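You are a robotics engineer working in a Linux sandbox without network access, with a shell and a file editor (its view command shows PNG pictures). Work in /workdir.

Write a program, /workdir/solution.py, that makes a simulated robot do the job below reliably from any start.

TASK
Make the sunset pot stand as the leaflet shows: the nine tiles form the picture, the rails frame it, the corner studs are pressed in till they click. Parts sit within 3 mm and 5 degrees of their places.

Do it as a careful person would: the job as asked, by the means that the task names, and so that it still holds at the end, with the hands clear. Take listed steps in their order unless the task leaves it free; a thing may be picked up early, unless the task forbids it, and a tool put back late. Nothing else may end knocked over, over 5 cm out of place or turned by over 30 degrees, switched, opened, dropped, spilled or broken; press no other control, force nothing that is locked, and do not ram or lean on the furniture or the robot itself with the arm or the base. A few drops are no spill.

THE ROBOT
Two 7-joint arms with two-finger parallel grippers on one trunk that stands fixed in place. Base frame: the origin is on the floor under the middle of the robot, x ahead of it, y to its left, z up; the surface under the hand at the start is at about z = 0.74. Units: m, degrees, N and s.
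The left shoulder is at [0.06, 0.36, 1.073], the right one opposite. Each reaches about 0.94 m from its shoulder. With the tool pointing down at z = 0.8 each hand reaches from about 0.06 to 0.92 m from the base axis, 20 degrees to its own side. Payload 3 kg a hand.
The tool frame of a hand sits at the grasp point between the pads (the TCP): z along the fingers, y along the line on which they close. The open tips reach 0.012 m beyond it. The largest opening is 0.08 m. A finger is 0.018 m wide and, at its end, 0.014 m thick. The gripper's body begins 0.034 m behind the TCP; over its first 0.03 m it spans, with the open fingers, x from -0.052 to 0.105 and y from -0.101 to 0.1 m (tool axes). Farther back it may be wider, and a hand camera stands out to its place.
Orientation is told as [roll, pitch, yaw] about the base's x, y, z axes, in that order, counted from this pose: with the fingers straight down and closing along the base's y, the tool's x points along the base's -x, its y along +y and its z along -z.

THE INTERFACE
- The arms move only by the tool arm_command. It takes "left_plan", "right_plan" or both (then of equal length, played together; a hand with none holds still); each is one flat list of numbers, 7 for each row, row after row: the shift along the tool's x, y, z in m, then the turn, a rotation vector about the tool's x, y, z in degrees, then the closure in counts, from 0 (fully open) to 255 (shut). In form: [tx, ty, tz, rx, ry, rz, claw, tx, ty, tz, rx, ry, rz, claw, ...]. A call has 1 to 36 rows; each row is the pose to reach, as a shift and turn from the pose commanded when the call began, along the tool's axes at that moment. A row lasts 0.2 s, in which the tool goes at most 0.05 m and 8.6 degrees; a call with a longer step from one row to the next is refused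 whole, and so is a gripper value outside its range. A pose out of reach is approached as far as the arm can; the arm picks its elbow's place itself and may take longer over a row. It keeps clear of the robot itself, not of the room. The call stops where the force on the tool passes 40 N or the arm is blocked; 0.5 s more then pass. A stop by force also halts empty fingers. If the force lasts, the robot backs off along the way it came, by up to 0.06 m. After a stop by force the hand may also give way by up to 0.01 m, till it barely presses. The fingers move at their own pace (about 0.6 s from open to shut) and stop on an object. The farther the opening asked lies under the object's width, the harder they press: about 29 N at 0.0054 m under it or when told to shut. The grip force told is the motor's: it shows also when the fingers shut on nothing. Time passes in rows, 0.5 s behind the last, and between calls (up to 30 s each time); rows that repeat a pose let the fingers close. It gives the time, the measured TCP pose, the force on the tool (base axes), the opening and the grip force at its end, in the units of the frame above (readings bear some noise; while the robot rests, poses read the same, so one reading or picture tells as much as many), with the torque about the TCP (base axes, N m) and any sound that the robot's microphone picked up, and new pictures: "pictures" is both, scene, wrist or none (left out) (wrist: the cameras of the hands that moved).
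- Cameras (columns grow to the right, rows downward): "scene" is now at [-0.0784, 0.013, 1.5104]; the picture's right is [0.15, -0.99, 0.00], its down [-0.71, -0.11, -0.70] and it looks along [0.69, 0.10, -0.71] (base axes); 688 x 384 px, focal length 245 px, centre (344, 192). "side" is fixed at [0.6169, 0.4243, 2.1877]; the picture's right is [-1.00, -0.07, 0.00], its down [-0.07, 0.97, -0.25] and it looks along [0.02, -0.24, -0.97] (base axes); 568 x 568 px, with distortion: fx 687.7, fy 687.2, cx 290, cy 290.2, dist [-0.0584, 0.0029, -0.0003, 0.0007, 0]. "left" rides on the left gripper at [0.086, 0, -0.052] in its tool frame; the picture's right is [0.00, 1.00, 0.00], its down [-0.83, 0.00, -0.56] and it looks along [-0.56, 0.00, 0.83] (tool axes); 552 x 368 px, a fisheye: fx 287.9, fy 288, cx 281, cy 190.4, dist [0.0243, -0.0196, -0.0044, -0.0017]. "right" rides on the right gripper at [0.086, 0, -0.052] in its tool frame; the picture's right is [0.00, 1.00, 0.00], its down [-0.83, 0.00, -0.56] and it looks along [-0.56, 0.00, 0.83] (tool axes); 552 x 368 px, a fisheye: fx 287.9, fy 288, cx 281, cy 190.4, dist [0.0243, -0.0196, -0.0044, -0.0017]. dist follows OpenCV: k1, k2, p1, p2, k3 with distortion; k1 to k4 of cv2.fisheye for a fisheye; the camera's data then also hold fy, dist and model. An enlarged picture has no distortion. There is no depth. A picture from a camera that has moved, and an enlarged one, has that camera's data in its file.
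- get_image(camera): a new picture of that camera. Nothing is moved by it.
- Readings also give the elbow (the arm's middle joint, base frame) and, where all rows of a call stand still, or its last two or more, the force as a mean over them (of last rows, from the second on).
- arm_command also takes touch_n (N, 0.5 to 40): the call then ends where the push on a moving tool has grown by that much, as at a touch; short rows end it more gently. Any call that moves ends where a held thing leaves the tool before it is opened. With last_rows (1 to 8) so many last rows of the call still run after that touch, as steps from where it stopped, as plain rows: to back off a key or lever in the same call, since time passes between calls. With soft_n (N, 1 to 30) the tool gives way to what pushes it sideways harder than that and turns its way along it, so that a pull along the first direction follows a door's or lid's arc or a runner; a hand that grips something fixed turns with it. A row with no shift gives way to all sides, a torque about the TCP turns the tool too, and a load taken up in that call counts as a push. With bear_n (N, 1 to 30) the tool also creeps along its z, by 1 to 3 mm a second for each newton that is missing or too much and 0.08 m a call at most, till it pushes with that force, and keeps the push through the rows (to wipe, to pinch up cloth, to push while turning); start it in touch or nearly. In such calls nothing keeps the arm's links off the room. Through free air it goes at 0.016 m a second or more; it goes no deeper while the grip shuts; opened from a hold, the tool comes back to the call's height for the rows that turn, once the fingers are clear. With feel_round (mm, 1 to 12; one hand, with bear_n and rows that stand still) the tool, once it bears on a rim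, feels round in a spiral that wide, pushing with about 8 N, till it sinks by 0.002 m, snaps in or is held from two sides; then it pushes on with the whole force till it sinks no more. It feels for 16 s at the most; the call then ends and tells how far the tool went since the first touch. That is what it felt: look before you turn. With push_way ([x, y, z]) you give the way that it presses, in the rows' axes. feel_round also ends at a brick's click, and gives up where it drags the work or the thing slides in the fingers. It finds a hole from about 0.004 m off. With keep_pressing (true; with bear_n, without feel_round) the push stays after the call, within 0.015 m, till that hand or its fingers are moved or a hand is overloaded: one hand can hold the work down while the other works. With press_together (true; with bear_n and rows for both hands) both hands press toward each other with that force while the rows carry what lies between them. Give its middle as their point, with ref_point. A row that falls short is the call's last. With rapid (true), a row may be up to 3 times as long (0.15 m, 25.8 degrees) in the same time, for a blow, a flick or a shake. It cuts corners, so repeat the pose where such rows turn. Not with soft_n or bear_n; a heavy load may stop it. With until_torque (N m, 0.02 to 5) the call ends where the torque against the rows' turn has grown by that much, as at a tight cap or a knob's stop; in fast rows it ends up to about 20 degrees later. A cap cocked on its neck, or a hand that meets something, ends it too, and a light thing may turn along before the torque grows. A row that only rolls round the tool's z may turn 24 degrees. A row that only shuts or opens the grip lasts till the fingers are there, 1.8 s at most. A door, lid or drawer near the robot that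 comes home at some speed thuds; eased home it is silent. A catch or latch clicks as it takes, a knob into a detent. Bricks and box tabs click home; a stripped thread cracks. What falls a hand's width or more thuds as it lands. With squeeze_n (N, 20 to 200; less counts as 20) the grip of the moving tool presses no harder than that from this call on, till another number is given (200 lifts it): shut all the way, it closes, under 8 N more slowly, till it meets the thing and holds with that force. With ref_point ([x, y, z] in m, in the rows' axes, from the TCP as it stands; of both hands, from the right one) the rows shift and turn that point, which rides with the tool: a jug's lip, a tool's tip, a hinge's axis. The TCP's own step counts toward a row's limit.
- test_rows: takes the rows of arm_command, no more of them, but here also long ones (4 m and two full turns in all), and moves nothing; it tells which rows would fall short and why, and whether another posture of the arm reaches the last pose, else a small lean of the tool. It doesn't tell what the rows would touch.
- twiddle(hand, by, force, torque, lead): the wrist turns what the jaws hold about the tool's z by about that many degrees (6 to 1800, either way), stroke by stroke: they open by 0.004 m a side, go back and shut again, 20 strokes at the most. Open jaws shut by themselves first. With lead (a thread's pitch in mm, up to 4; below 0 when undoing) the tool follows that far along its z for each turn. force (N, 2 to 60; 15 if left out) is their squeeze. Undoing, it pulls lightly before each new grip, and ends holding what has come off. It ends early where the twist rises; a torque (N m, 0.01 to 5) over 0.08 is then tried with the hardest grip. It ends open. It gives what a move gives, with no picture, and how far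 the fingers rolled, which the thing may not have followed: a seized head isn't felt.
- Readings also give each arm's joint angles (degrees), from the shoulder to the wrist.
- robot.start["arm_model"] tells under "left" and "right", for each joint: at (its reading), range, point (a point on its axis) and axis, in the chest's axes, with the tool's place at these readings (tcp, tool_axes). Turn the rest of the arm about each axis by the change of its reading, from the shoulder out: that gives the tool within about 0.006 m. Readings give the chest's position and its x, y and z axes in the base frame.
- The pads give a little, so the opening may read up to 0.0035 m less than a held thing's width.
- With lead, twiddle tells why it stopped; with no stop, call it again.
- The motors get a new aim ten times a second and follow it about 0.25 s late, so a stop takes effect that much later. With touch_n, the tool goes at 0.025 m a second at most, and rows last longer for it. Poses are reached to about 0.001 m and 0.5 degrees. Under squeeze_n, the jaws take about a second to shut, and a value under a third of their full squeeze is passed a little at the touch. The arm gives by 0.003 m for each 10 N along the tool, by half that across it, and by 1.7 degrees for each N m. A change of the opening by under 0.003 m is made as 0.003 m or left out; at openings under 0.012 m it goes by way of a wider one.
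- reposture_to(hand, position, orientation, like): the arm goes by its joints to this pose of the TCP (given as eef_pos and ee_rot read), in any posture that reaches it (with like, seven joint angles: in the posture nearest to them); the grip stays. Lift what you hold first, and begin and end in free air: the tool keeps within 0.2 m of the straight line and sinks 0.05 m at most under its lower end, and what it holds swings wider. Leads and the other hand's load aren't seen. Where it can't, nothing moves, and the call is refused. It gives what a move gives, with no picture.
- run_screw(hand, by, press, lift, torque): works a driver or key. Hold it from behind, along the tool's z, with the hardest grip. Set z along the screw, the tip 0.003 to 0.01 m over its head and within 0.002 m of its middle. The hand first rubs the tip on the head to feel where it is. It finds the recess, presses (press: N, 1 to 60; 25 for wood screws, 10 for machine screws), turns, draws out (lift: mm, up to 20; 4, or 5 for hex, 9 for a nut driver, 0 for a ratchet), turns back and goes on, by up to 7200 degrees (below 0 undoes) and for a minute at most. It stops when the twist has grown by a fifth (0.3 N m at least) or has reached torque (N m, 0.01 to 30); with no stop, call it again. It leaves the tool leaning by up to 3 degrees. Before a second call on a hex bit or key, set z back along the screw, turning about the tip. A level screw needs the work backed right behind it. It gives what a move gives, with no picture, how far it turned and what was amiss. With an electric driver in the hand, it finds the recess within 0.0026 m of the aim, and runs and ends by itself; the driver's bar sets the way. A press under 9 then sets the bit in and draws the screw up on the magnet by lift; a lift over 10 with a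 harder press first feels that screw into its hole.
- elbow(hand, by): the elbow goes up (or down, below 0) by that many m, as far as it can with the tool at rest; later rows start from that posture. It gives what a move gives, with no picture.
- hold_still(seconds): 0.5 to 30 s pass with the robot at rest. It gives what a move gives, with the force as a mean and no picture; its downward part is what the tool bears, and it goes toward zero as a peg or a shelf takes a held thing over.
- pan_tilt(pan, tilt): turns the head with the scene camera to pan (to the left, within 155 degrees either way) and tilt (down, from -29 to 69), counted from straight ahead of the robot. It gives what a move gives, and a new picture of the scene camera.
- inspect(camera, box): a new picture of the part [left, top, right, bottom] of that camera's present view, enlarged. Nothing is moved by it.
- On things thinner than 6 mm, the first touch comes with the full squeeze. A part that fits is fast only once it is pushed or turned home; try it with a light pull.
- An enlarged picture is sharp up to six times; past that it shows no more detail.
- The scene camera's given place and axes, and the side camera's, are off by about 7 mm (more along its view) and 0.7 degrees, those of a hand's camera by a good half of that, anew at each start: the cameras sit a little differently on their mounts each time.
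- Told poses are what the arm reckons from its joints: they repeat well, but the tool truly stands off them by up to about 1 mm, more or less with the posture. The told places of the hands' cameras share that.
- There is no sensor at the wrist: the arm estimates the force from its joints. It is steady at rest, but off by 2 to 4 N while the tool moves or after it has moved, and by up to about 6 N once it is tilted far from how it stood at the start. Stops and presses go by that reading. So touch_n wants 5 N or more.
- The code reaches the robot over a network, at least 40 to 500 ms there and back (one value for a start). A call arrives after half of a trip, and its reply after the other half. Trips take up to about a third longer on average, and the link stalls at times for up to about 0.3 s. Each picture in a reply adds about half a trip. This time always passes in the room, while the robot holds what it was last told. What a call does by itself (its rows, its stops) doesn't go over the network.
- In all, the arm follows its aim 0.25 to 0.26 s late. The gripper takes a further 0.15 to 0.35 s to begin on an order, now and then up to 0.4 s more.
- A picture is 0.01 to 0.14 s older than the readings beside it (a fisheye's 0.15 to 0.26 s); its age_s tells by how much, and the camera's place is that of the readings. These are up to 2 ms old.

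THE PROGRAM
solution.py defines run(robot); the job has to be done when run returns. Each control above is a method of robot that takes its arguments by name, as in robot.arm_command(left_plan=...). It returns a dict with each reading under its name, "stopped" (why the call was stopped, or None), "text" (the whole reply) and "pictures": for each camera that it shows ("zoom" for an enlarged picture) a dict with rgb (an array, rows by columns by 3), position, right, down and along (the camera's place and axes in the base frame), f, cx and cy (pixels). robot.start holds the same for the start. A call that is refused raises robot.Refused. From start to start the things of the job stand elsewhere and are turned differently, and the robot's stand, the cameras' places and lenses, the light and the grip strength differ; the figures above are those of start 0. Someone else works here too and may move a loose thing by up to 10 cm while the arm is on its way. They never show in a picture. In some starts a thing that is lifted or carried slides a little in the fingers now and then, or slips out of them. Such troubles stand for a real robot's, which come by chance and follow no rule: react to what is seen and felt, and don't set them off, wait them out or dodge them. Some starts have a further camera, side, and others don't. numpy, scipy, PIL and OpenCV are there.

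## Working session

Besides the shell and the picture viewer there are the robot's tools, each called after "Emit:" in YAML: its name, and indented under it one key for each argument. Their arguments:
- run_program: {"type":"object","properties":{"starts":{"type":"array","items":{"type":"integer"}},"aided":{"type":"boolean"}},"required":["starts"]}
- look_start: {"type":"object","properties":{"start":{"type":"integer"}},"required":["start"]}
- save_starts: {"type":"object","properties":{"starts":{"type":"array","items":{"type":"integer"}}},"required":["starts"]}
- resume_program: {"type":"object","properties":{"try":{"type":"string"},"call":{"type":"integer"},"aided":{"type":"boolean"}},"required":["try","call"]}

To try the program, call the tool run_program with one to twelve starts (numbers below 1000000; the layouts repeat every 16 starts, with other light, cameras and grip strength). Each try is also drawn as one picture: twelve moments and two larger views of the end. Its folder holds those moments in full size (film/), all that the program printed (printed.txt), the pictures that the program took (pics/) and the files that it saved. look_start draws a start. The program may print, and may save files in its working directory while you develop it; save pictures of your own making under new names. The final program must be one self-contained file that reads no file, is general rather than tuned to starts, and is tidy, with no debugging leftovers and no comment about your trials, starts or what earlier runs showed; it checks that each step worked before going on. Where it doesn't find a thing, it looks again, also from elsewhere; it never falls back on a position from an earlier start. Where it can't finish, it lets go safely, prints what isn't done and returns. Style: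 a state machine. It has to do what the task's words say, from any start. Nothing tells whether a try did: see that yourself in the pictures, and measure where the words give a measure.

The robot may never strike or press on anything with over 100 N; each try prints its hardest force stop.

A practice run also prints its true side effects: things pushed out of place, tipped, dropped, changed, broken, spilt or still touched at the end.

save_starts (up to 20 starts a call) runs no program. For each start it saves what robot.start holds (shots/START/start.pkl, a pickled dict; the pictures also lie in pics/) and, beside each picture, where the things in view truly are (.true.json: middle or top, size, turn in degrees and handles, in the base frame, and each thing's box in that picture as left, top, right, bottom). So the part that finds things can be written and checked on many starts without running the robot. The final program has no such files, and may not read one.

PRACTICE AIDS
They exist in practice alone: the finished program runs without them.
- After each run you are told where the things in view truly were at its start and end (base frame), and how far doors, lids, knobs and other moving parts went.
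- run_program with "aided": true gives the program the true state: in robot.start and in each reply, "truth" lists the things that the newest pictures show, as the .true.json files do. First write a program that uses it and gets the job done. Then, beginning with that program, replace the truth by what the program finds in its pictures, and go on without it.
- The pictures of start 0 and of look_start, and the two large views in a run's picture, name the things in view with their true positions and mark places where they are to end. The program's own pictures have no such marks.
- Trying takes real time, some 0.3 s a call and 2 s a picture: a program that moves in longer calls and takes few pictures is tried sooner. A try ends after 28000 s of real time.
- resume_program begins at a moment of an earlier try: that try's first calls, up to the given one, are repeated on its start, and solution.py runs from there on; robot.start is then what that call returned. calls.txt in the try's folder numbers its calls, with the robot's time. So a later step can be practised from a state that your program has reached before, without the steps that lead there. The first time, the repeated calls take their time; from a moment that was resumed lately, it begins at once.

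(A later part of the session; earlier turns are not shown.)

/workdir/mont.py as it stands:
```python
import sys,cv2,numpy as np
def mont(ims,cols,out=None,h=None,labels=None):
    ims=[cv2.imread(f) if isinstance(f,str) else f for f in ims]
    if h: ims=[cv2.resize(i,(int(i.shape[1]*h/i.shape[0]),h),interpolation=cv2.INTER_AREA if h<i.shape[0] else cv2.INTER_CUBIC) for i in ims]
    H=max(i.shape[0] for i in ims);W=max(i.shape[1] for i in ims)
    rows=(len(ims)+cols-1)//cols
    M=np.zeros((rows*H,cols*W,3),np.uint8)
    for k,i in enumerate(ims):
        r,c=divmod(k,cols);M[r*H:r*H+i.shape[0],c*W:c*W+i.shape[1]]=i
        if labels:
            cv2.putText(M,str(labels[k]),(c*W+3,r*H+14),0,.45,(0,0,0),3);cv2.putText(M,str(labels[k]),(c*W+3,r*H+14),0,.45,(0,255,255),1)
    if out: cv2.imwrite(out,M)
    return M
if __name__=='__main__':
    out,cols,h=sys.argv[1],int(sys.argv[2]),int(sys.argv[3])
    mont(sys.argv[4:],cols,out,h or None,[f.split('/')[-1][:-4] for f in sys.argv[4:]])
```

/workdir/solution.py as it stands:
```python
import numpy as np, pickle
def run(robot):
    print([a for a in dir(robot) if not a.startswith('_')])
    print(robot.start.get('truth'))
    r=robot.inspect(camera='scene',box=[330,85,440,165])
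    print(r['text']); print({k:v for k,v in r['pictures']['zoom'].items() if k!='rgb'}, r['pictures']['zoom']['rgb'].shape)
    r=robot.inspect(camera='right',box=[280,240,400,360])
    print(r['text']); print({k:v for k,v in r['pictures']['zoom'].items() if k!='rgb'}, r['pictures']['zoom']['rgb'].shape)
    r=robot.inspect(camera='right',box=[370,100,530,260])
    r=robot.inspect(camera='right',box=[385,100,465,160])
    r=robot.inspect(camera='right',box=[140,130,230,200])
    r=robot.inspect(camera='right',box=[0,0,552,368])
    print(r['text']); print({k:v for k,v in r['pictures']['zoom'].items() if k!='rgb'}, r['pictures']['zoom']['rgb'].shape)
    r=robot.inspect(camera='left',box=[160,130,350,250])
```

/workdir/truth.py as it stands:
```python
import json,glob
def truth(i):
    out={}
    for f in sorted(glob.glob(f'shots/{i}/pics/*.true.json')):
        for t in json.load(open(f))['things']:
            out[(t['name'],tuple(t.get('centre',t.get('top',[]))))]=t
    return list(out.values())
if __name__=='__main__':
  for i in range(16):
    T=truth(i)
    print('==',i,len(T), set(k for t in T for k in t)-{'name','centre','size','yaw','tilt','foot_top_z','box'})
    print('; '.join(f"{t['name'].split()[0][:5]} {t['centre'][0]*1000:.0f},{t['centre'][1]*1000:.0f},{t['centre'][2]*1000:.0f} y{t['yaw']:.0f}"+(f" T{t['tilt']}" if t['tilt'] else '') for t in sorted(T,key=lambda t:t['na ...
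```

View /workdir/v/m.png

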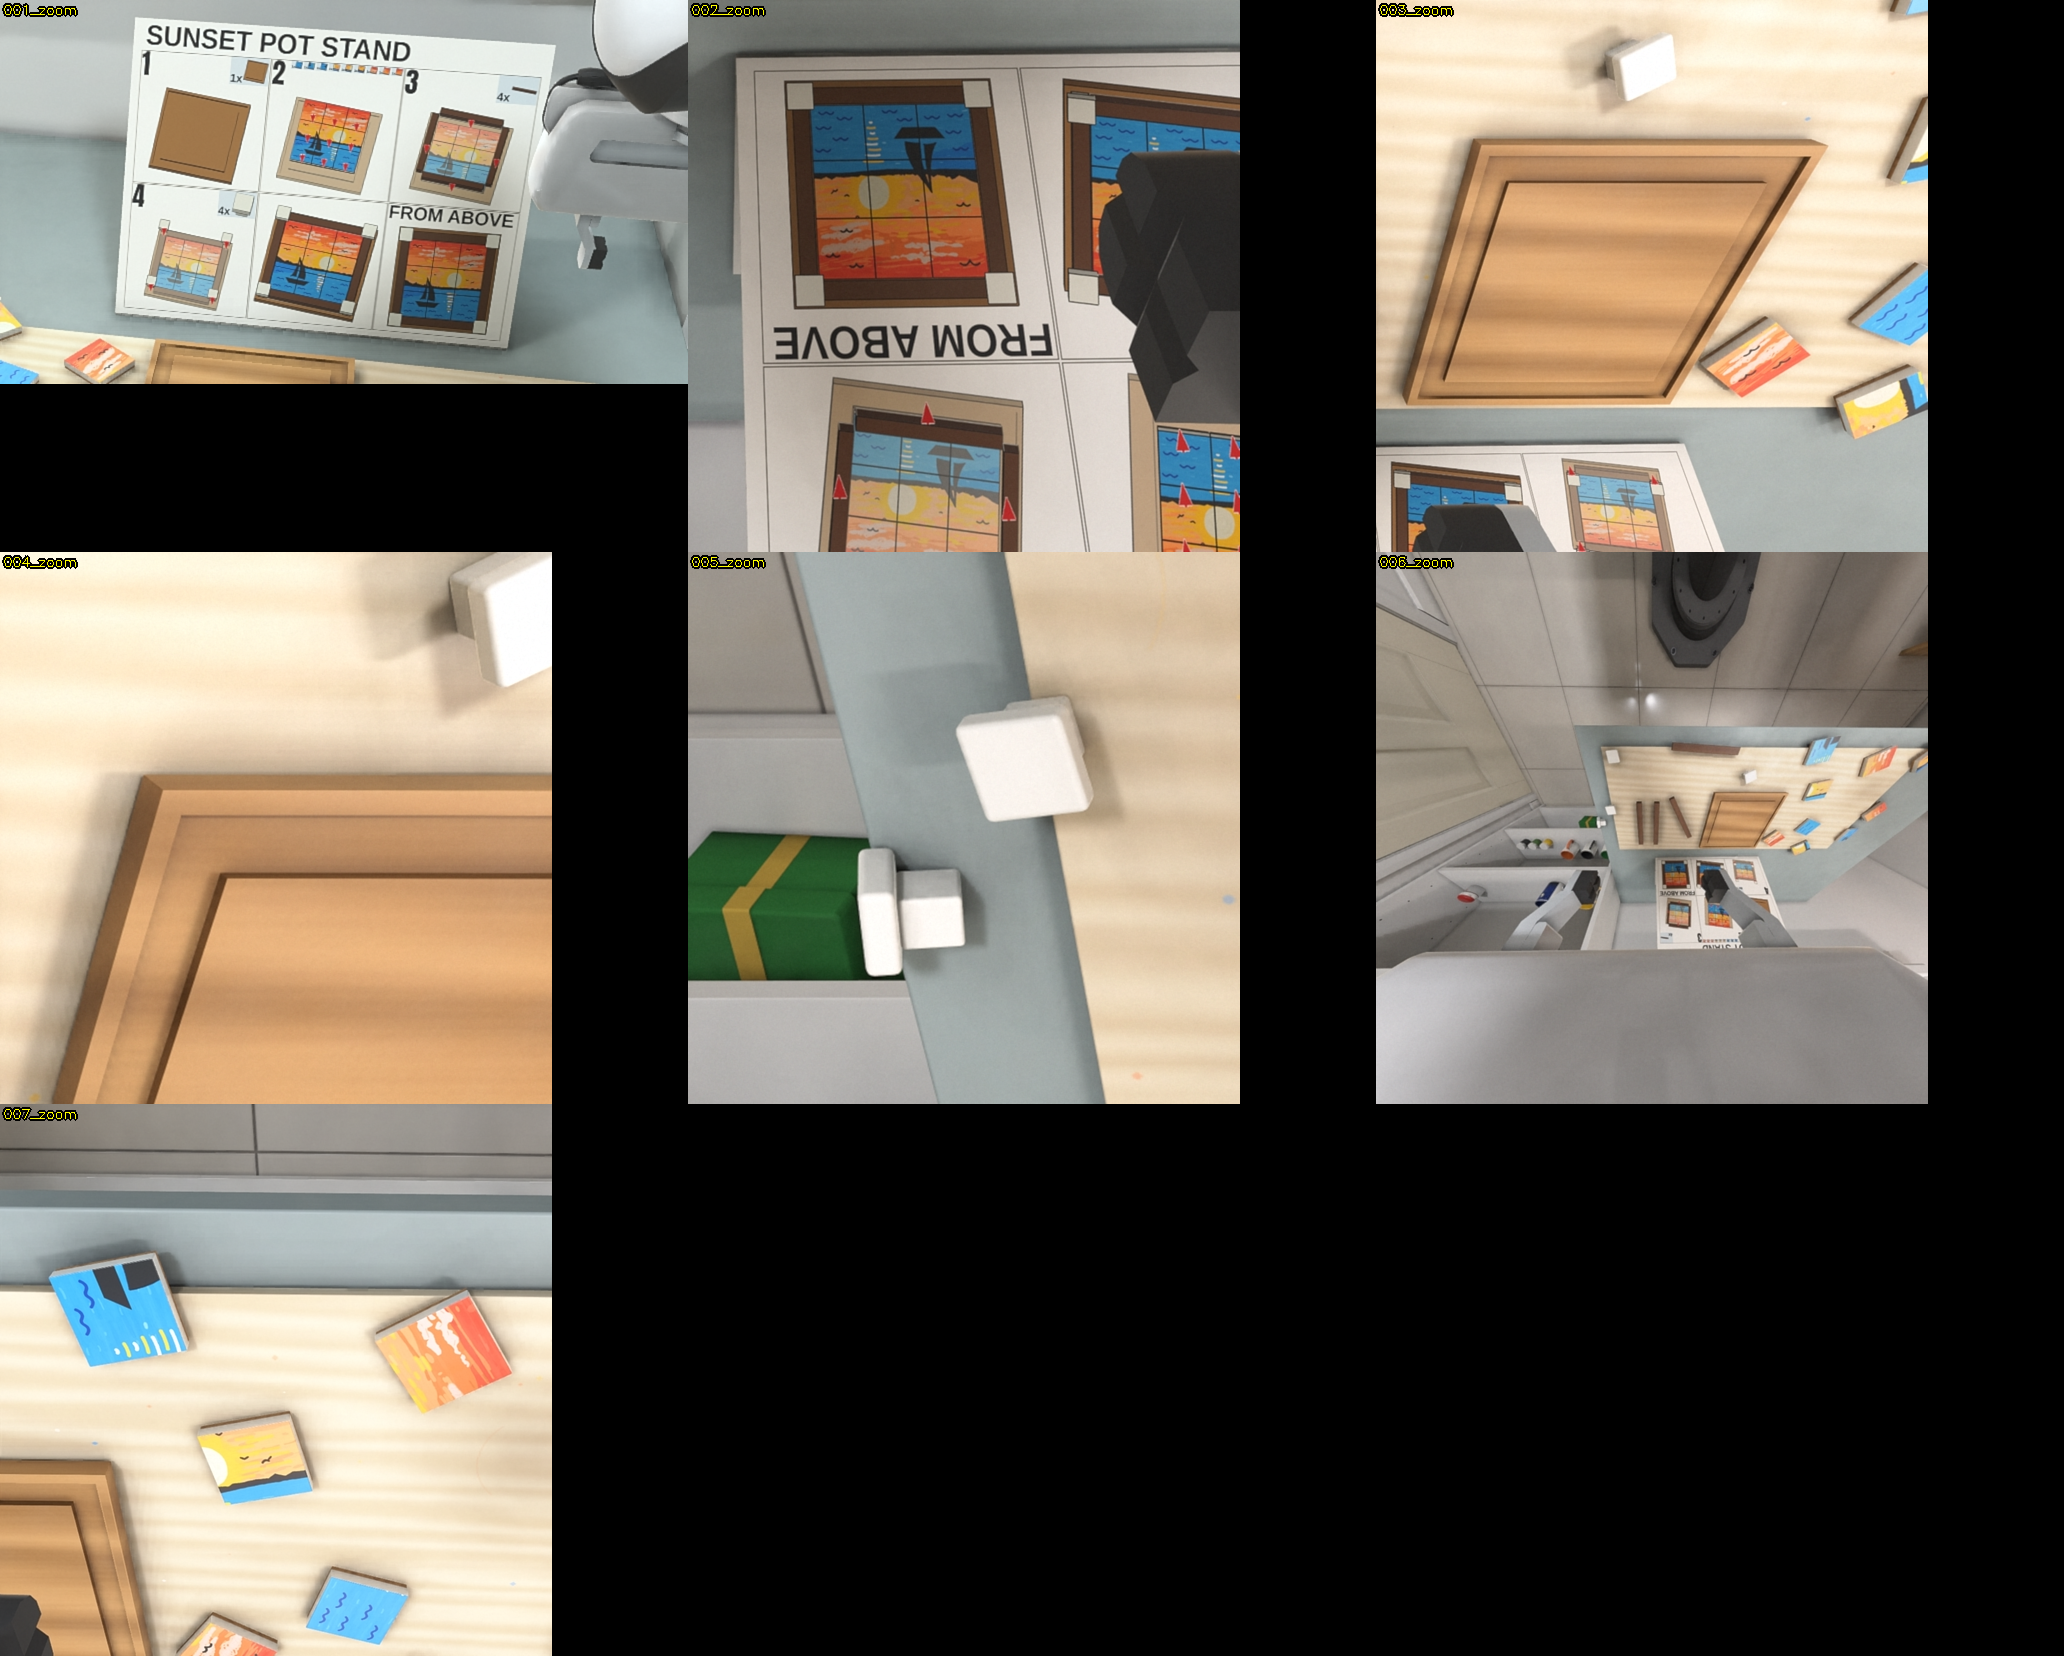

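```bash
cd /workdir
cat > lib0.py <<'E'
import numpy as np, cv2, pickle, json
from scipy.spatial.transform import Rotation as Rot
R0=np.diag([-1.,1,-1])
def rpy2R(e): return Rot.from_euler('xyz',e,degrees=True).as_matrix()@R0
def R2rpy(R): return Rot.from_matrix(R@R0).as_euler('xyz',degrees=True)
def camR(p): 
    R=np.array([p['right'],p['down'],p['along']]).T
    u,_,v=np.linalg.svd(R);return u@v
def project(p,P):
    q=(np.atleast_2d(P)-p['position'])@camR(p)
    if p.get('model')=='fisheye':
        r=np.hypot(q[:,0],q[:,1])+1e-12;t=np.arctan2(r,q[:,2]);k=p['dist']
        d=t*(1+k[0]*t**2+k[1]*t**4+k[2]*t**6+k[3]*t**8)
        x,y=q[:,0]*d/r,q[:,1]*d/r
    else:
        x,y=q[:,0]/q[:,2],q[:,1]/q[:,2]
        if p.get('model')=='radial':
            k=p['dist'];r2=x*x+y*y;s=1+k[0]*r2+k[1]*r2*r2
            x,y=x*s,y*s
    return np.c_[p['f']*x+p['cx'],p.get('fy',p['f'])*y+p['cy']]
def ortho(p,x0,x1,y0,y1,z,res):
    xs=np.arange(x1,x0,-res);ys=np.arange(y1,y0,-res)
    X,Y=np.meshgrid(xs,ys,indexing='ij')
    uv=project(p,np.c_[X.ravel(),Y.ravel(),np.full(X.size,z)]).reshape(*X.shape,2).astype(np.float32)-.5
    return cv2.remap(p['rgb'],uv[...,0],uv[...,1],cv2.INTER_LINEAR)
def loadpic(f):
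    p=json.load(open(f[:-4]+'.json'));p={k:(np.array(v) if isinstance(v,list) else v) for k,v in p.items()}
    p['rgb']=cv2.imread(f)[...,::-1].copy();return p
E
python3 -c "
from lib0 import *
from mont import mont
ims=[]
for i in range(16):
    s=pickle.load(open(f'shots/{i}/start.pkl','rb'))
    o=ortho(s['pictures']['side'],.5,1.05,-.5,.65,.762,.0025)
    hsv=cv2.cvtColor(o,cv2.COLOR_RGB2HSV)
    m=((hsv[...,1]>100)&(hsv[...,0]<22)&(hsv[...,0]>8)).astype(np.uint8)
    m=cv2.morphologyEx(m,cv2.MORPH_OPEN,np.ones((31,31)))
    n,l,st,c=cv2.connectedComponentsWithStats(m)
    k=1+np.argmax(st[1:,4]);print(i,(1.05-c[k][1]*.0025).round(3),(.65-c[k][0]*.0025).round(3),st[k,2:4]*.0025, [round(s['pictures'][c]['f'],1) for c in ('left','right','scene')], [ (rpy2R(s[h+'_ee_rot']).T@(s['pictures'][h]['position']-s[h+'_eef_pos'])).round(3) for h in ('left',)],(rpy2R(s['left_ee_rot']).T@s['pictures']['left']['along']).round(3), s['pictures']['scene']['position'])
    ims.append(o[...,::-1])
mont(ims,4,'v/m.png',labels=list(range(16)))
"
```

```text
0 0.792 0.042 [0.2075 0.2075] [287.9, 287.9, 245.1] [array([ 0.087, -0.001, -0.052])] [-0.563 -0.     0.826] [-0.0784  0.013   1.5104]
1 0.795 0.15 [0.2075 0.2075] [287.9, 287.9, 268.9] [array([ 0.087, -0.   , -0.052])] [-0.562 -0.001  0.827] [-0.0801  0.0219  1.5106]
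2 0.803 -0.04 [0.2075 0.21  ] [287.9, 287.9, 230.2] [array([ 0.086, -0.   , -0.051])] [-0.562 -0.001  0.827] [-0.0792  0.0045  1.5078]
3 0.785 0.054 [0.2 0.2] [287.9, 287.9, 271.8] [array([ 0.087, -0.   , -0.052])] [-0.563 -0.001  0.827] [-7.6700e-02  9.0000e-04  1.5117e+00]
4 0.795 0.104 [0.2075 0.2075] [287.9, 287.9, 248.8] [array([ 0.086, -0.001, -0.052])] [-0.563 -0.     0.826] [-0.0759  0.0149  1.5152]
5 0.785 -0.046 [0.205  0.2075] [287.9, 287.9, 240.2] [array([ 0.087, -0.   , -0.052])] [-0.563 -0.001  0.826] [-0.0764 -0.0053  1.5125]
6 0.795 0.047 [0.205  0.2025] [287.9, 287.9, 275.8] [array([ 0.087, -0.   , -0.052])] [-0.563  0.     0.827] [-0.0762  0.002   1.5125]
7 0.796 0.098 [0.2075 0.2075] [287.9, 287.9, 269.2] [array([ 0.087, -0.   , -0.052])] [-0.562 -0.001  0.827] [-0.0762  0.0148  1.5147]
8 0.833 0.034 [0.2025 0.11  ] [287.9, 287.9, 264.3] [array([ 0.087, -0.001, -0.052])] [-0.564  0.     0.826] [-0.0795  0.0144  1.5091]
9 0.793 0.055 [0.205 0.205] [287.9, 287.9, 288.3] [array([ 0.087, -0.   , -0.052])] [-0.561  0.     0.828] [-0.0774  0.0111  1.5116]
10 0.797 -0.015 [0.2075 0.21  ] [287.9, 287.9, 307.3] [array([ 0.087, -0.   , -0.052])] [-0.562  0.     0.827] [-0.0763 -0.0019  1.5123]
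11 0.791 -0.046 [0.2025 0.2025] [287.9, 287.9, 301.3] [array([ 0.087, -0.   , -0.052])] [-0.563 -0.     0.826] [-7.6700e-02  1.4000e-03  1.5117e+00]
12 0.797 0.052 [0.21 0.21] [287.9, 287.9, 316.7] [array([ 0.087, -0.   , -0.052])] [-0.562 -0.002  0.827] [-0.075   0.0084  1.5153]
13 0.784 0.094 [0.2 0.2] [287.9, 287.9, 258.7] [array([ 0.087, -0.001, -0.052])] [-0.562 -0.001  0.827] [-0.0763  0.0111  1.5136]
14 0.795 0.052 [0.2075 0.2075] [287.9, 287.9, 297.9] [array([ 0.087, -0.   , -0.052])] [-0.564  0.001  0.826] [-0.0758  0.0088  1.5141]
15 0.79 0.151 [0.205  0.2075] [287.9, 287.9, 292.7] [array([ 0.087, -0.   , -0.052])] [-0.562  0.002  0.827] [-0.0763  0.0099  1.5134]
```

View /workdir/v/m.png

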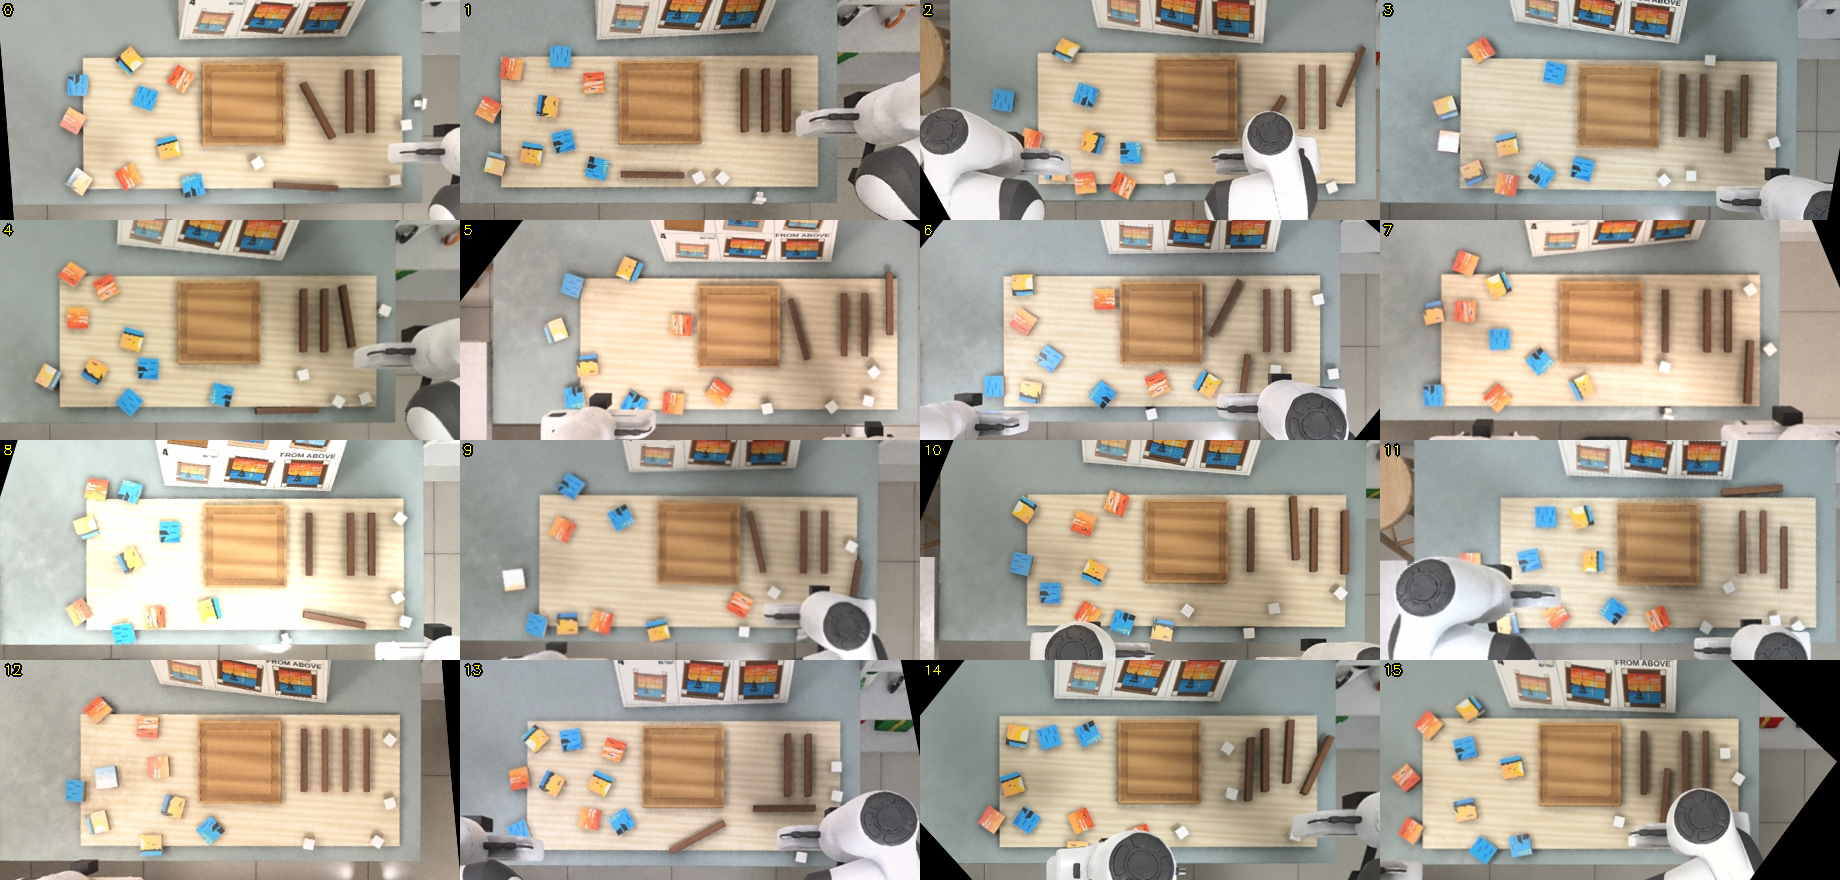

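```bash
cd /workdir; cat > lib1.py <<'E'
class Rig:
    def __init__(s,robot):
        s.r=robot;s.last=robot.start;s.claw={h:int(round(255*(1-robot.start[h+'_finger_gap']/.08))) for h in ('left','right')};s.log=[]
        s.cam={}
    def pose(s,h): return np.array(s.last[h+'_eef_pos']),rpy2R(s.last[h+'_ee_rot'])
    def move(s,h,p,e=None,claw=None,step=.04,dstep=8,hold=0,**kw):
        p0,Ra=s.pose(h);R=Ra if e is None else (rpy2R(e) if np.ndim(e)==1 else e)
        if p is None:p=p0
        if claw is not None:s.claw[h]=claw
        d=Ra.T@(np.array(p)-p0);w=Rot.from_matrix(Ra.T@R).as_rotvec(degrees=True)
        n=max(1,int(np.ceil(max(np.linalg.norm(d)/step,np.linalg.norm(w)/dstep))))
        rows=[]
        for k in list(range(1,n+1))+[n]*hold: rows+=[*(d*k/n),*(w*k/n),s.claw[h]]
        s.last=s.r.arm_command(**{h+'_plan':[float(x) for x in rows]},**kw)
        p1,R1=s.pose(h)
        print(f"{s.last['time']:.1f}",h,'to',np.round(p,4),'err mm',((p1-p)*1000).round(1),'deg',Rot.from_matrix(R1@R.T).as_rotvec(degrees=True).round(1),'F',s.last[h+'_force'],'gap',s.last[h+'_finger_gap'],s.last[h+'_grasp_force'],'q',np.round(s.last[h+'_joint angles']).astype(int),s.last['stopped'] or '',s.last.get('sound',''))
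        return s.last
    def zoom(s,h,box,tag=''):
        z=s.r.inspect(camera=h,box=[float(b) for b in box])['pictures']['zoom']
        s.log.append(dict(tag=tag,hand=h,box=box,pic=z,state={k:v for k,v in s.last.items() if k not in('pictures',)}))
        return z
    def pic(s,h,tag=''):
        z=s.r.get_image(camera=h)['pictures'][h]
        s.log.append(dict(tag=tag,hand=h,box=None,pic=z,state={k:v for k,v in s.last.items() if k not in('pictures',)}))
        return z
    def handcam(s,h):
        p,R=s.pose(h)
        return dict(position=p+R@[.0865,0,-.052],right=R@[0,1,0],down=R@[-.8265,0,-.563],along=R@[-.563,0,.8265],f=287.9,fy=288.,cx=281.,cy=190.4,dist=[0.0243,-0.0196,-0.0044,-0.0017],model='fisheye')
    def zoom_at(s,h,P,r,tag=''):
        c=s.handcam(h);uv=project(c,np.array(P)+r*np.array([[1,1,0],[1,-1,0],[-1,1,0],[-1,-1,0]]))
        b=[*np.maximum(uv.min(0),0),*np.minimum(uv.max(0),[552,368])]
        return s.zoom(h,b,tag)
    def save(s,name='log.pkl'): pickle.dump(s.log,open(name,'wb'))
E
cat > e1.py <<'E'
def run(robot):
    g=Rig(robot)
    try:
        h='left'
        B=np.array([.795,.05,.765])
        for p,e in [([.75,.12,.92],[0,0,0]),([.72,.05,.90],[0,0,0]),([.76,.06,.88],[0,0,-50]),([.78,.08,.90],[0,0,-90]),([.75,.10,.92],[0,0,30]),([.76,.1,.88],[0,-20,-20])]:
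            r=g.move(h,p,e); g.move(h,p,e)
            g.zoom_at(h,B,.11,'base')
        print(r['text'])
        g.move(h,[.72,.06,.85],[0,0,0])
        for c in (0,90,170,255):
            g.move(h,None,None,claw=c)
            g.pic(h,'fing');g.zoom(h,[130,230,430,368],'fing')
        g.move(h,[.76,.08,.80],[0,0,0])
        r=g.move(h,[.76,.08,.76],[0,0,0],step=.002,touch_n=6);print(r['text'])
        g.move(h,[.76,.08,.80],[0,0,0])
        g.move(h,[.75,.17,.80],[0,0,0])
        r=g.move(h,[.75,.18,.78],[0,0,0])
        r=g.move(h,[.75,.18,.75],[0,0,0],step=.002,touch_n=6)
        g.move(h,[.75,.18,.766],[0,0,0])
        for k in range(5): g.move(h,[.75,.18-.0003*k,.766],[0,0,0])
        r=g.move(h,[.75,.155,.766],[0,0,0],step=.002,touch_n=12);print(r['text'])
        g.move(h,[.75,.18,.766],[0,0,0])
        g.move(h,[.75,.12,.92],[0,0,0]);g.zoom_at(h,B,.11,'after')
        print(robot.test_rows(left_plan=[-.13,-.03,.14,0,0,0,0])['text'])
        print(robot.test_rows(left_plan=[-.01,-.03,.04,0,0,0,0]))
    finally: g.save()
E
cat lib0.py lib1.py e1.py > solution.py
```

```text
(no output)
```

Emit:
run_program:
  starts: [12]
  aided: true

```text
start 12: the program ran to its end; ended at 52 s after 49 calls; force stops 0; side effects: none; picture: runs/003_start12/film.png
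truly, at the start (base frame, m): gull tile middle [0.919, 0.404, 0.753], turned -45.0 degrees; cloud tile middle [0.777, 0.252, 0.755], turned 5.0 degrees; flock tile middle [0.877, 0.279, 0.755], turned 86.0 degrees; shore tile middle [0.679, 0.215, 0.755], turned 165.0 degrees; sail tile middle [0.639, 0.404, 0.755], turned -166.0 degrees; sun tile middle [0.583, 0.27, 0.755], turned -89.0 degrees; bow tile middle [0.751, 0.382, 0.755], turned 98.0 degrees; stern tile middle [0.62, 0.123, 0.755], turned 133.0 degrees; wave tile middle [0.718, 0.46, 0.752], turned 85.0 degrees; frame rail middle [0.795, -0.11, 0.758], turned 0.0 degrees; frame rail middle [0.795, -0.162, 0.758], turned 0.0 degrees; frame rail middle [0.795, -0.214, 0.758], turned 0.0 degrees; frame rail middle [0.795, -0.266, 0.758], turned 0.0 degrees; corner stud middle [0.845, -0.323, 0.763], turned -130.0 degrees; corner stud middle [0.594, -0.293, 0.763], turned -31.0 degrees; corner stud middle [0.689, -0.324, 0.763], turned -72.0 degrees
truly, at the end (base frame, m): gull tile middle [0.919, 0.404, 0.753], turned -45.0 degrees; cloud tile middle [0.777, 0.252, 0.755], turned 5.0 degrees; flock tile middle [0.877, 0.279, 0.755], turned 86.0 degrees; shore tile middle [0.679, 0.215, 0.755], turned 165.0 degrees; sail tile middle [0.639, 0.404, 0.755], turned -166.0 degrees; sun tile middle [0.583, 0.27, 0.755], turned -89.0 degrees; bow tile middle [0.751, 0.382, 0.755], turned 98.0 degrees; stern tile middle [0.62, 0.123, 0.755], turned 132.0 degrees; wave tile middle [0.718, 0.46, 0.752], turned 85.0 degrees; frame rail middle [0.795, -0.11, 0.758], turned 0.0 degrees; frame rail middle [0.795, -0.162, 0.758], turned 0.0 degrees; frame rail middle [0.795, -0.214, 0.758], turned 0.0 degrees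; frame rail middle [0.795, -0.266, 0.758], turned 0.0 degrees; corner stud middle [0.845, -0.323, 0.763], turned -130.0 degrees; corner stud middle [0.594, -0.293, 0.763], turned -32.0 degrees; corner stud middle [0.689, -0.324, 0.763], turned -73.0 degrees
eft hand would fall short: row 1 (row 1: the arm is stretched; short by 0.083 m and 0.0 degrees; no clear posture reaches the last pose from here)
{'stopped': None, 'text': 'every row is in reach', 'every row is in reach': '', 'truth': [{'name': 'gull tile', 'centre': [0.919, 0.404, 0.753], 'size': [0.052, 0.052, 0.01], 'yaw': -45.0, 'tilt': 13, 'foot_top_z': [0.74, 0.766]}, {'name': 'cloud tile', 'centre': [0.777, 0.252, 0.755], 'size': [0.052, 0.052, 0.01], 'yaw': 5.0, 'tilt': 0, 'foot_top_z': [0.75, 0.76]}, {'name': 'flock tile', 'centre': [0.877, 0.279, 0.755], 'size': [0.052, 0.052, 0.01], 'yaw': 86.0, 'tilt': 0, 'foot_top_z': [0.75, 0.76]}, {'name': 'shore tile', 'centre': [0.679, 0.215, 0.755], 'size': [0.052, 0.052, 0.01], 'yaw': 165.0, 'tilt': 0, 'foot_top_z': [0.75, 0.76]}, {'name': 'sail tile', 'centre': [0.639, 0.404, 0.755], 'size': [0.052, 0.052, 0.01], 'yaw': -166.0, 'tilt': 0, 'foot_top_z': [0.75, 0.76]}, {'name': 'sun tile', 'centre': [0.583, 0.27, 0.755], 'size': [0.052, 0.052, 0.01], 'yaw': -89.0, 'tilt': 0, 'foot_top_z': [0.75, 0.76]}, {'name': 'bow tile', 'centre': [0.751, 0.382, 0.755], 'size': [0.052, 0.052, 0.01], 'yaw': 98.0, 'tilt': 0, 'foot_top_z': [0.75, 0.76]}, {'name': 'stern tile', 'centre': [0.62, 0.123, 0.755], 'size': [0.052, 0.052, 0.01], 'yaw': 132.0, 'tilt': 0, 'foot_top_z': [0.75, 0.76]}, {'name': 'wave tile', 'centre': [0.718, 0.46, 0.752], 'size': [0.052, 0.052, 0.01], 'yaw': 85.0, 'tilt': 16, 'foot_top_z': [0.74, 0.765]}, {'name': 'frame rail', 'centre': [0.795, -0.11, 0.758],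 'size': [0.157, 0.016, 0.016], 'yaw': 0.0, 'tilt': 0, 'foot_top_z': [0.75, 0.766]}, {'name': 'frame rail', 'centre': [0.795, -0.162, 0.758], 'size': [0.157, 0.016, 0.016], 'yaw': 0.0, 'tilt': 0, 'foot_top_z': [0.75, 0.766]}, {'name': 'frame rail', 'centre': [0.795, -0.214, 0.758], 'size': [0.157, 0.016, 0.016], 'yaw': 0.0, 'tilt': 0, 'foot_top_z': [0.75, 0.766]}, {'name': 'frame rail', 'centre': [0.795, -0.266, 0.758], 'size': [0.157, 0.016, 0.016], 'yaw': 0.0, 'tilt': 0, 'foot_top_z': [0.75, 0.766]}, {'name': 'corner stud', 'centre': [0.845, -0.323, 0.763], 'size': [0.026, 0.026, 0.026], 'yaw': -130.0, 'tilt': 0, 'foot_top_z': [0.75, 0.775]}, {'name': 'corner stud', 'centre': [0.594, -0.293, 0.763], 'size': [0.026, 0.026, 0.026], 'yaw': -32.0, 'tilt': 0, 'foot_top_z': [0.75, 0.775]}, {'name': 'corner stud', 'centre': [0.689, -0.324, 0.763], 'size': [0.026, 0.026, 0.026], 'yaw': -73.0, 'tilt': 0, 'foot_top_z': [0.75, 0.775]}], 'pictures': {}}
```

```bash
cd /workdir; D=runs/003_start12; cut -c1-220 $D/printed.txt | grep -v '^right_\|^chest\|^head'; ls $D; python3 mont.py v/m.png 5 380 $D/pics/*zoom*.png $D/pics/0[0-9][1-9]_left.png
```

```text
2.0 left to [0.75 0.12 0.92] err mm [-0.1 -0.3  0.4] deg [ 0.1  0.1 -0. ] F [0.1, 1.3, 0.2] gap 0.0801 0.0 q [14 42  6 79 -5 59 22]  
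2.9 left to [0.75 0.12 0.92] err mm [-0.3  0.   0.1] deg [0. 0. 0.] F [0.5, 1.1, -0.1] gap 0.0801 0.0 q [14 42  6 80 -5 59 22]  
4.2 left to [0.72 0.05 0.9 ] err mm [ 0.   0.7 -0.4] deg [0.1 0.  0. ] F [-0.8, -0.3, 1.3] gap 0.0801 0.0 q [20 43  7 80 -6 57 28]  
5.1 left to [0.72 0.05 0.9 ] err mm [ 0.1 -0.6 -0.5] deg [0. 0. 0.] F [-0.7, -0.8, 1.4] gap 0.0801 0.1 q [20 43  7 80 -6 57 28]  
7.4 left to [0.76 0.06 0.88] err mm [ 0.3 -0.1  0.8] deg [-0.2 -0.1 -0.1] F [0.3, 0.1, 2.9] gap 0.0801 0.1 q [ 14  52  15  68 -13  61 -21]  
8.3 left to [0.76 0.06 0.88] err mm [ 0.1  0.2 -0.6] deg [-0.2 -0.1  0.1] F [0.7, 0.2, 1.9] gap 0.0801 0.3 q [ 14  52  14  68 -13  61 -21]  
10.4 left to [0.78 0.08 0.9 ] err mm [0.1 0.  0.1] deg [ 0.   0.3 -0.3] F [0.3, -0.2, 1.2] gap 0.0801 0.2 q [  9  55  21  61 -18  66 -62]  
11.3 left to [0.78 0.08 0.9 ] err mm [-0.1  0.1 -0.2] deg [ 0.  -0.3  0.4] F [1.1, -0.5, 0.8] gap 0.0801 0.0 q [  9  55  20  62 -18  66 -61]  
15.2 left to [0.75 0.1  0.92] err mm [ 0.  -0.1  0.8] deg [-0.1  0.1  0.2] F [2.5, 0.3, 1.6] gap 0.0801 0.0 q [20 43  1 77  0 60 51]  
16.1 left to [0.75 0.1  0.92] err mm [-0.4  0.1 -0.4] deg [ 0.   0.1 -0. ] F [2.0, 0.3, 1.8] gap 0.0801 0.0 q [20 43  1 77 -1 60 51]  
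19.2 left to [0.76 0.1  0.88] err mm [ 0.4 -0.8 -1. ] deg [ 0.1  0.1 -0.3] F [0.3, 0.0, 1.0] gap 0.0801 0.1 q [ 12  41   9  95 -12  25   8]  
20.0 left to [0.76 0.1  0.88] err mm [0.7 0.3 0.3] deg [ 0.1  0.1 -0.2] F [0.3, -0.4, 0.4] gap 0.0801 0.0 q [ 12  40   9  95 -12  25   8]  
time: 19.2
left_eef_pos: [0.7604, 0.0992, 0.879]
left_ee_rot: [0.1, -19.9, -20.3]
left_force: [0.3, 0.0, 1.0]
left_torque: [0.08, 0.05, 0.13]
left_finger_gap: 0.0801
left_grasp_force: 0.1
left_joint angles: [12.4, 40.7, 8.7, 95.2, -12.0, 25.0, 7.9]
left_elbow: [0.319, 0.29, 1.2599]
left joints allow a turn about the tool's z of: [240.0, -150.0]
21.7 left to [0.72 0.06 0.85] err mm [-1.2  0.1  0.3] deg [-0.2 -0.3  0.3] F [0.1, -0.3, 2.3] gap 0.0801 0.2 q [20 46  6 83 -6 51 28]  
23.4 left to [0.7188 0.0601 0.8503] err mm [1.1 0.2 0.5] deg [-0.   0.1 -0.1] F [-0.1, -1.1, 2.4] gap 0.0801 0.0 q [20 46  6 83 -6 51 28]  
25.1 left to [0.7199 0.0603 0.8508] err mm [ 0.  -0.1  0. ] deg [0. 0. 0.] F [-0.1, -1.0, 2.5] gap 0.0519 0.1 q [20 46  6 83 -6 51 28]  
26.8 left to [0.7199 0.0602 0.8508] err mm [0. 0. 0.] deg [0. 0. 0.] F [-0.1, -1.1, 2.5] gap 0.0271 0.1 q [20 46  6 83 -6 51 28]  
28.6 left to [0.7199 0.0602 0.8508] err mm [0. 0. 0.] deg [0. 0. 0.] F [-0.1, -1.0, 2.4] gap 0.0 22.4 q [20 46  6 83 -6 51 28]  
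30.1 left to [0.76 0.08 0.8 ] err mm [-0.5 -0.3  0. ] deg [-0.2 -0.   0.1] F [0.6, -0.8, 1.1] gap 0.0 22.8 q [18 57  5 70 -5 52 24]  
33.9 left to [0.76 0.08 0.76] err mm [ 0.5  0.3 16. ] deg [ 0.2 -0.1 -0.2] F [0.6, 0.2, 1.4] gap 0.0 22.8 q [18 60  5 69 -6 51 24] stopped in row 15 (left hand): the force on the tool changed by as much as was asked; the
time: 33.9
left_eef_pos: [0.7605, 0.0803, 0.776]
left_ee_rot: [0.2, -0.1, -0.2]
left_force: [0.6, 0.2, 1.4]
left_torque: [-0.03, 0.12, 0.04]
left_finger_gap: 0.0
left_grasp_force: 22.8
left_joint angles: [18.4, 60.2, 5.0, 68.6, -5.7, 51.4, 24.3]
left_elbow: [0.3569, 0.2541, 1.1588]
left joints allow a turn about the tool's z of: [250.0, -110.0]
stopped in row 15 (left hand): the force on the tool changed by as much as was asked; the commanded pose now lies on the row's line, as far along as the tool got
34.7 left to [0.76 0.08 0.8 ] err mm [-1.3  0.7 -0.3] deg [ 0.2 -0.1 -0.2] F [1.3, 0.5, 0.4] gap 0.0 22.9 q [18 57  5 71 -6 52 24]  
36.0 left to [0.75 0.17 0.8 ] err mm [ 0.2 -1.3  0.1] deg [-0.2  0.3  0. ] F [0.2, 0.4, 2.7] gap 0.0 22.6 q [12 50  5 84 -5 46 18]  
36.9 left to [0.75 0.18 0.78] err mm [-0.1  0.8  1. ] deg [ 0.  -0.1  0. ] F [-1.1, 0.4, 2.2] gap 0.0 22.5 q [11 51  4 85 -5 44 17]  
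40.0 left to [0.75 0.18 0.75] err mm [ 0.5  0.6 12.4] deg [0. 0. 0.] F [-0.4, 0.6, 1.9] gap 0.0 22.3 q [11 54  4 83 -5 43 17] stopped in row 12 (left hand): the force on the tool changed by as much as was asked; the comm
40.9 left to [0.75  0.18  0.766] err mm [-0.4 -0.4 -0.1] deg [ 0.  -0.1  0. ] F [-0.2, 1.2, 0.7] gap 0.0 23.3 q [11 53  4 84 -5 43 18]  
41.7 left to [0.75  0.18  0.766] err mm [-0.3 -0.3 -0.3] deg [ 0.  -0.1  0.1] F [-0.2, 1.0, 0.6] gap 0.0 22.8 q [11 53  4 84 -5 43 18]  
42.6 left to [0.75   0.1797 0.766 ] err mm [-0.3  0.  -0.3] deg [ 0.  -0.1  0.1] F [-0.3, 0.9, 0.6] gap 0.0 22.5 q [11 53  4 84 -5 43 18]  
43.5 left to [0.75   0.1794 0.766 ] err mm [ 0.6  0.6 -0.4] deg [-0.   0.5  0.1] F [-0.1, 0.9, 1.5] gap 0.0 22.8 q [11 54  4 83 -5 44 17]  
44.4 left to [0.75   0.1791 0.766 ] err mm [-0.2  0.   0.8] deg [ 0.  -0.1  0. ] F [-0.2, 1.0, 1.3] gap 0.0 23.3 q [11 53  4 84 -5 43 18]  
45.3 left to [0.75   0.1788 0.766 ] err mm [ 0.1  0.3 -0.3] deg [ 0.  -0.1  0. ] F [-0.1, 0.8, 1.5] gap 0.0 23.0 q [11 53  4 84 -5 43 18]  
48.5 left to [0.75  0.155 0.766] err mm [0.5 0.  0.6] deg [ 0.  -0.1  0.1] F [-0.5, 1.8, 1.3] gap 0.0 22.8 q [13 54  4 81 -5 44 19]  
time: 48.5
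left_eef_pos: [0.7505, 0.155, 0.7666]
left_ee_rot: [0.0, -0.1, 0.1]
left_force: [-0.5, 1.8, 1.3]
left_torque: [-0.08, 0.06, 0.07]
left_finger_gap: 0.0
left_grasp_force: 22.8
left_joint angles: [13.1, 54.4, 4.3, 81.4, -5.1, 44.3, 19.3]
left_elbow: [0.3551, 0.2851, 1.1899]
left joints allow a turn about the tool's z of: [250.0, -120.0]
49.6 left to [0.75  0.18  0.766] err mm [-0.6 -0.8  0.1] deg [ 0.  -0.1  0. ] F [-1.0, -0.1, 0.9] gap 0.0 22.9 q [11 53  4 84 -5 43 18]  
51.3 left to [0.75 0.12 0.92] err mm [ 0.6  0.6 -0.7] deg [0.  0.2 0. ] F [0.5, -0.4, -1.1] gap 0.0 22.7 q [15 42  5 79 -4 59 21]  
left hand would fall short: row 1 (row 1: the arm is stretched; short by 0.083 m and 0.0 degrees; no clear posture reaches the last pose from here)
{'stopped': None, 'text': 'every row is in reach', 'every row is in reach': '', 'truth': [{'name': 'gull tile', 'centre': [0.919, 0.404, 0.753], 'size': [0.052, 0.052, 0.01], 'yaw': -45.0, 'tilt': 13, 'foot_top_z': [0.74
calls.txt
film
film.png
log.pkl
pics
printed.txt
solution.py
```

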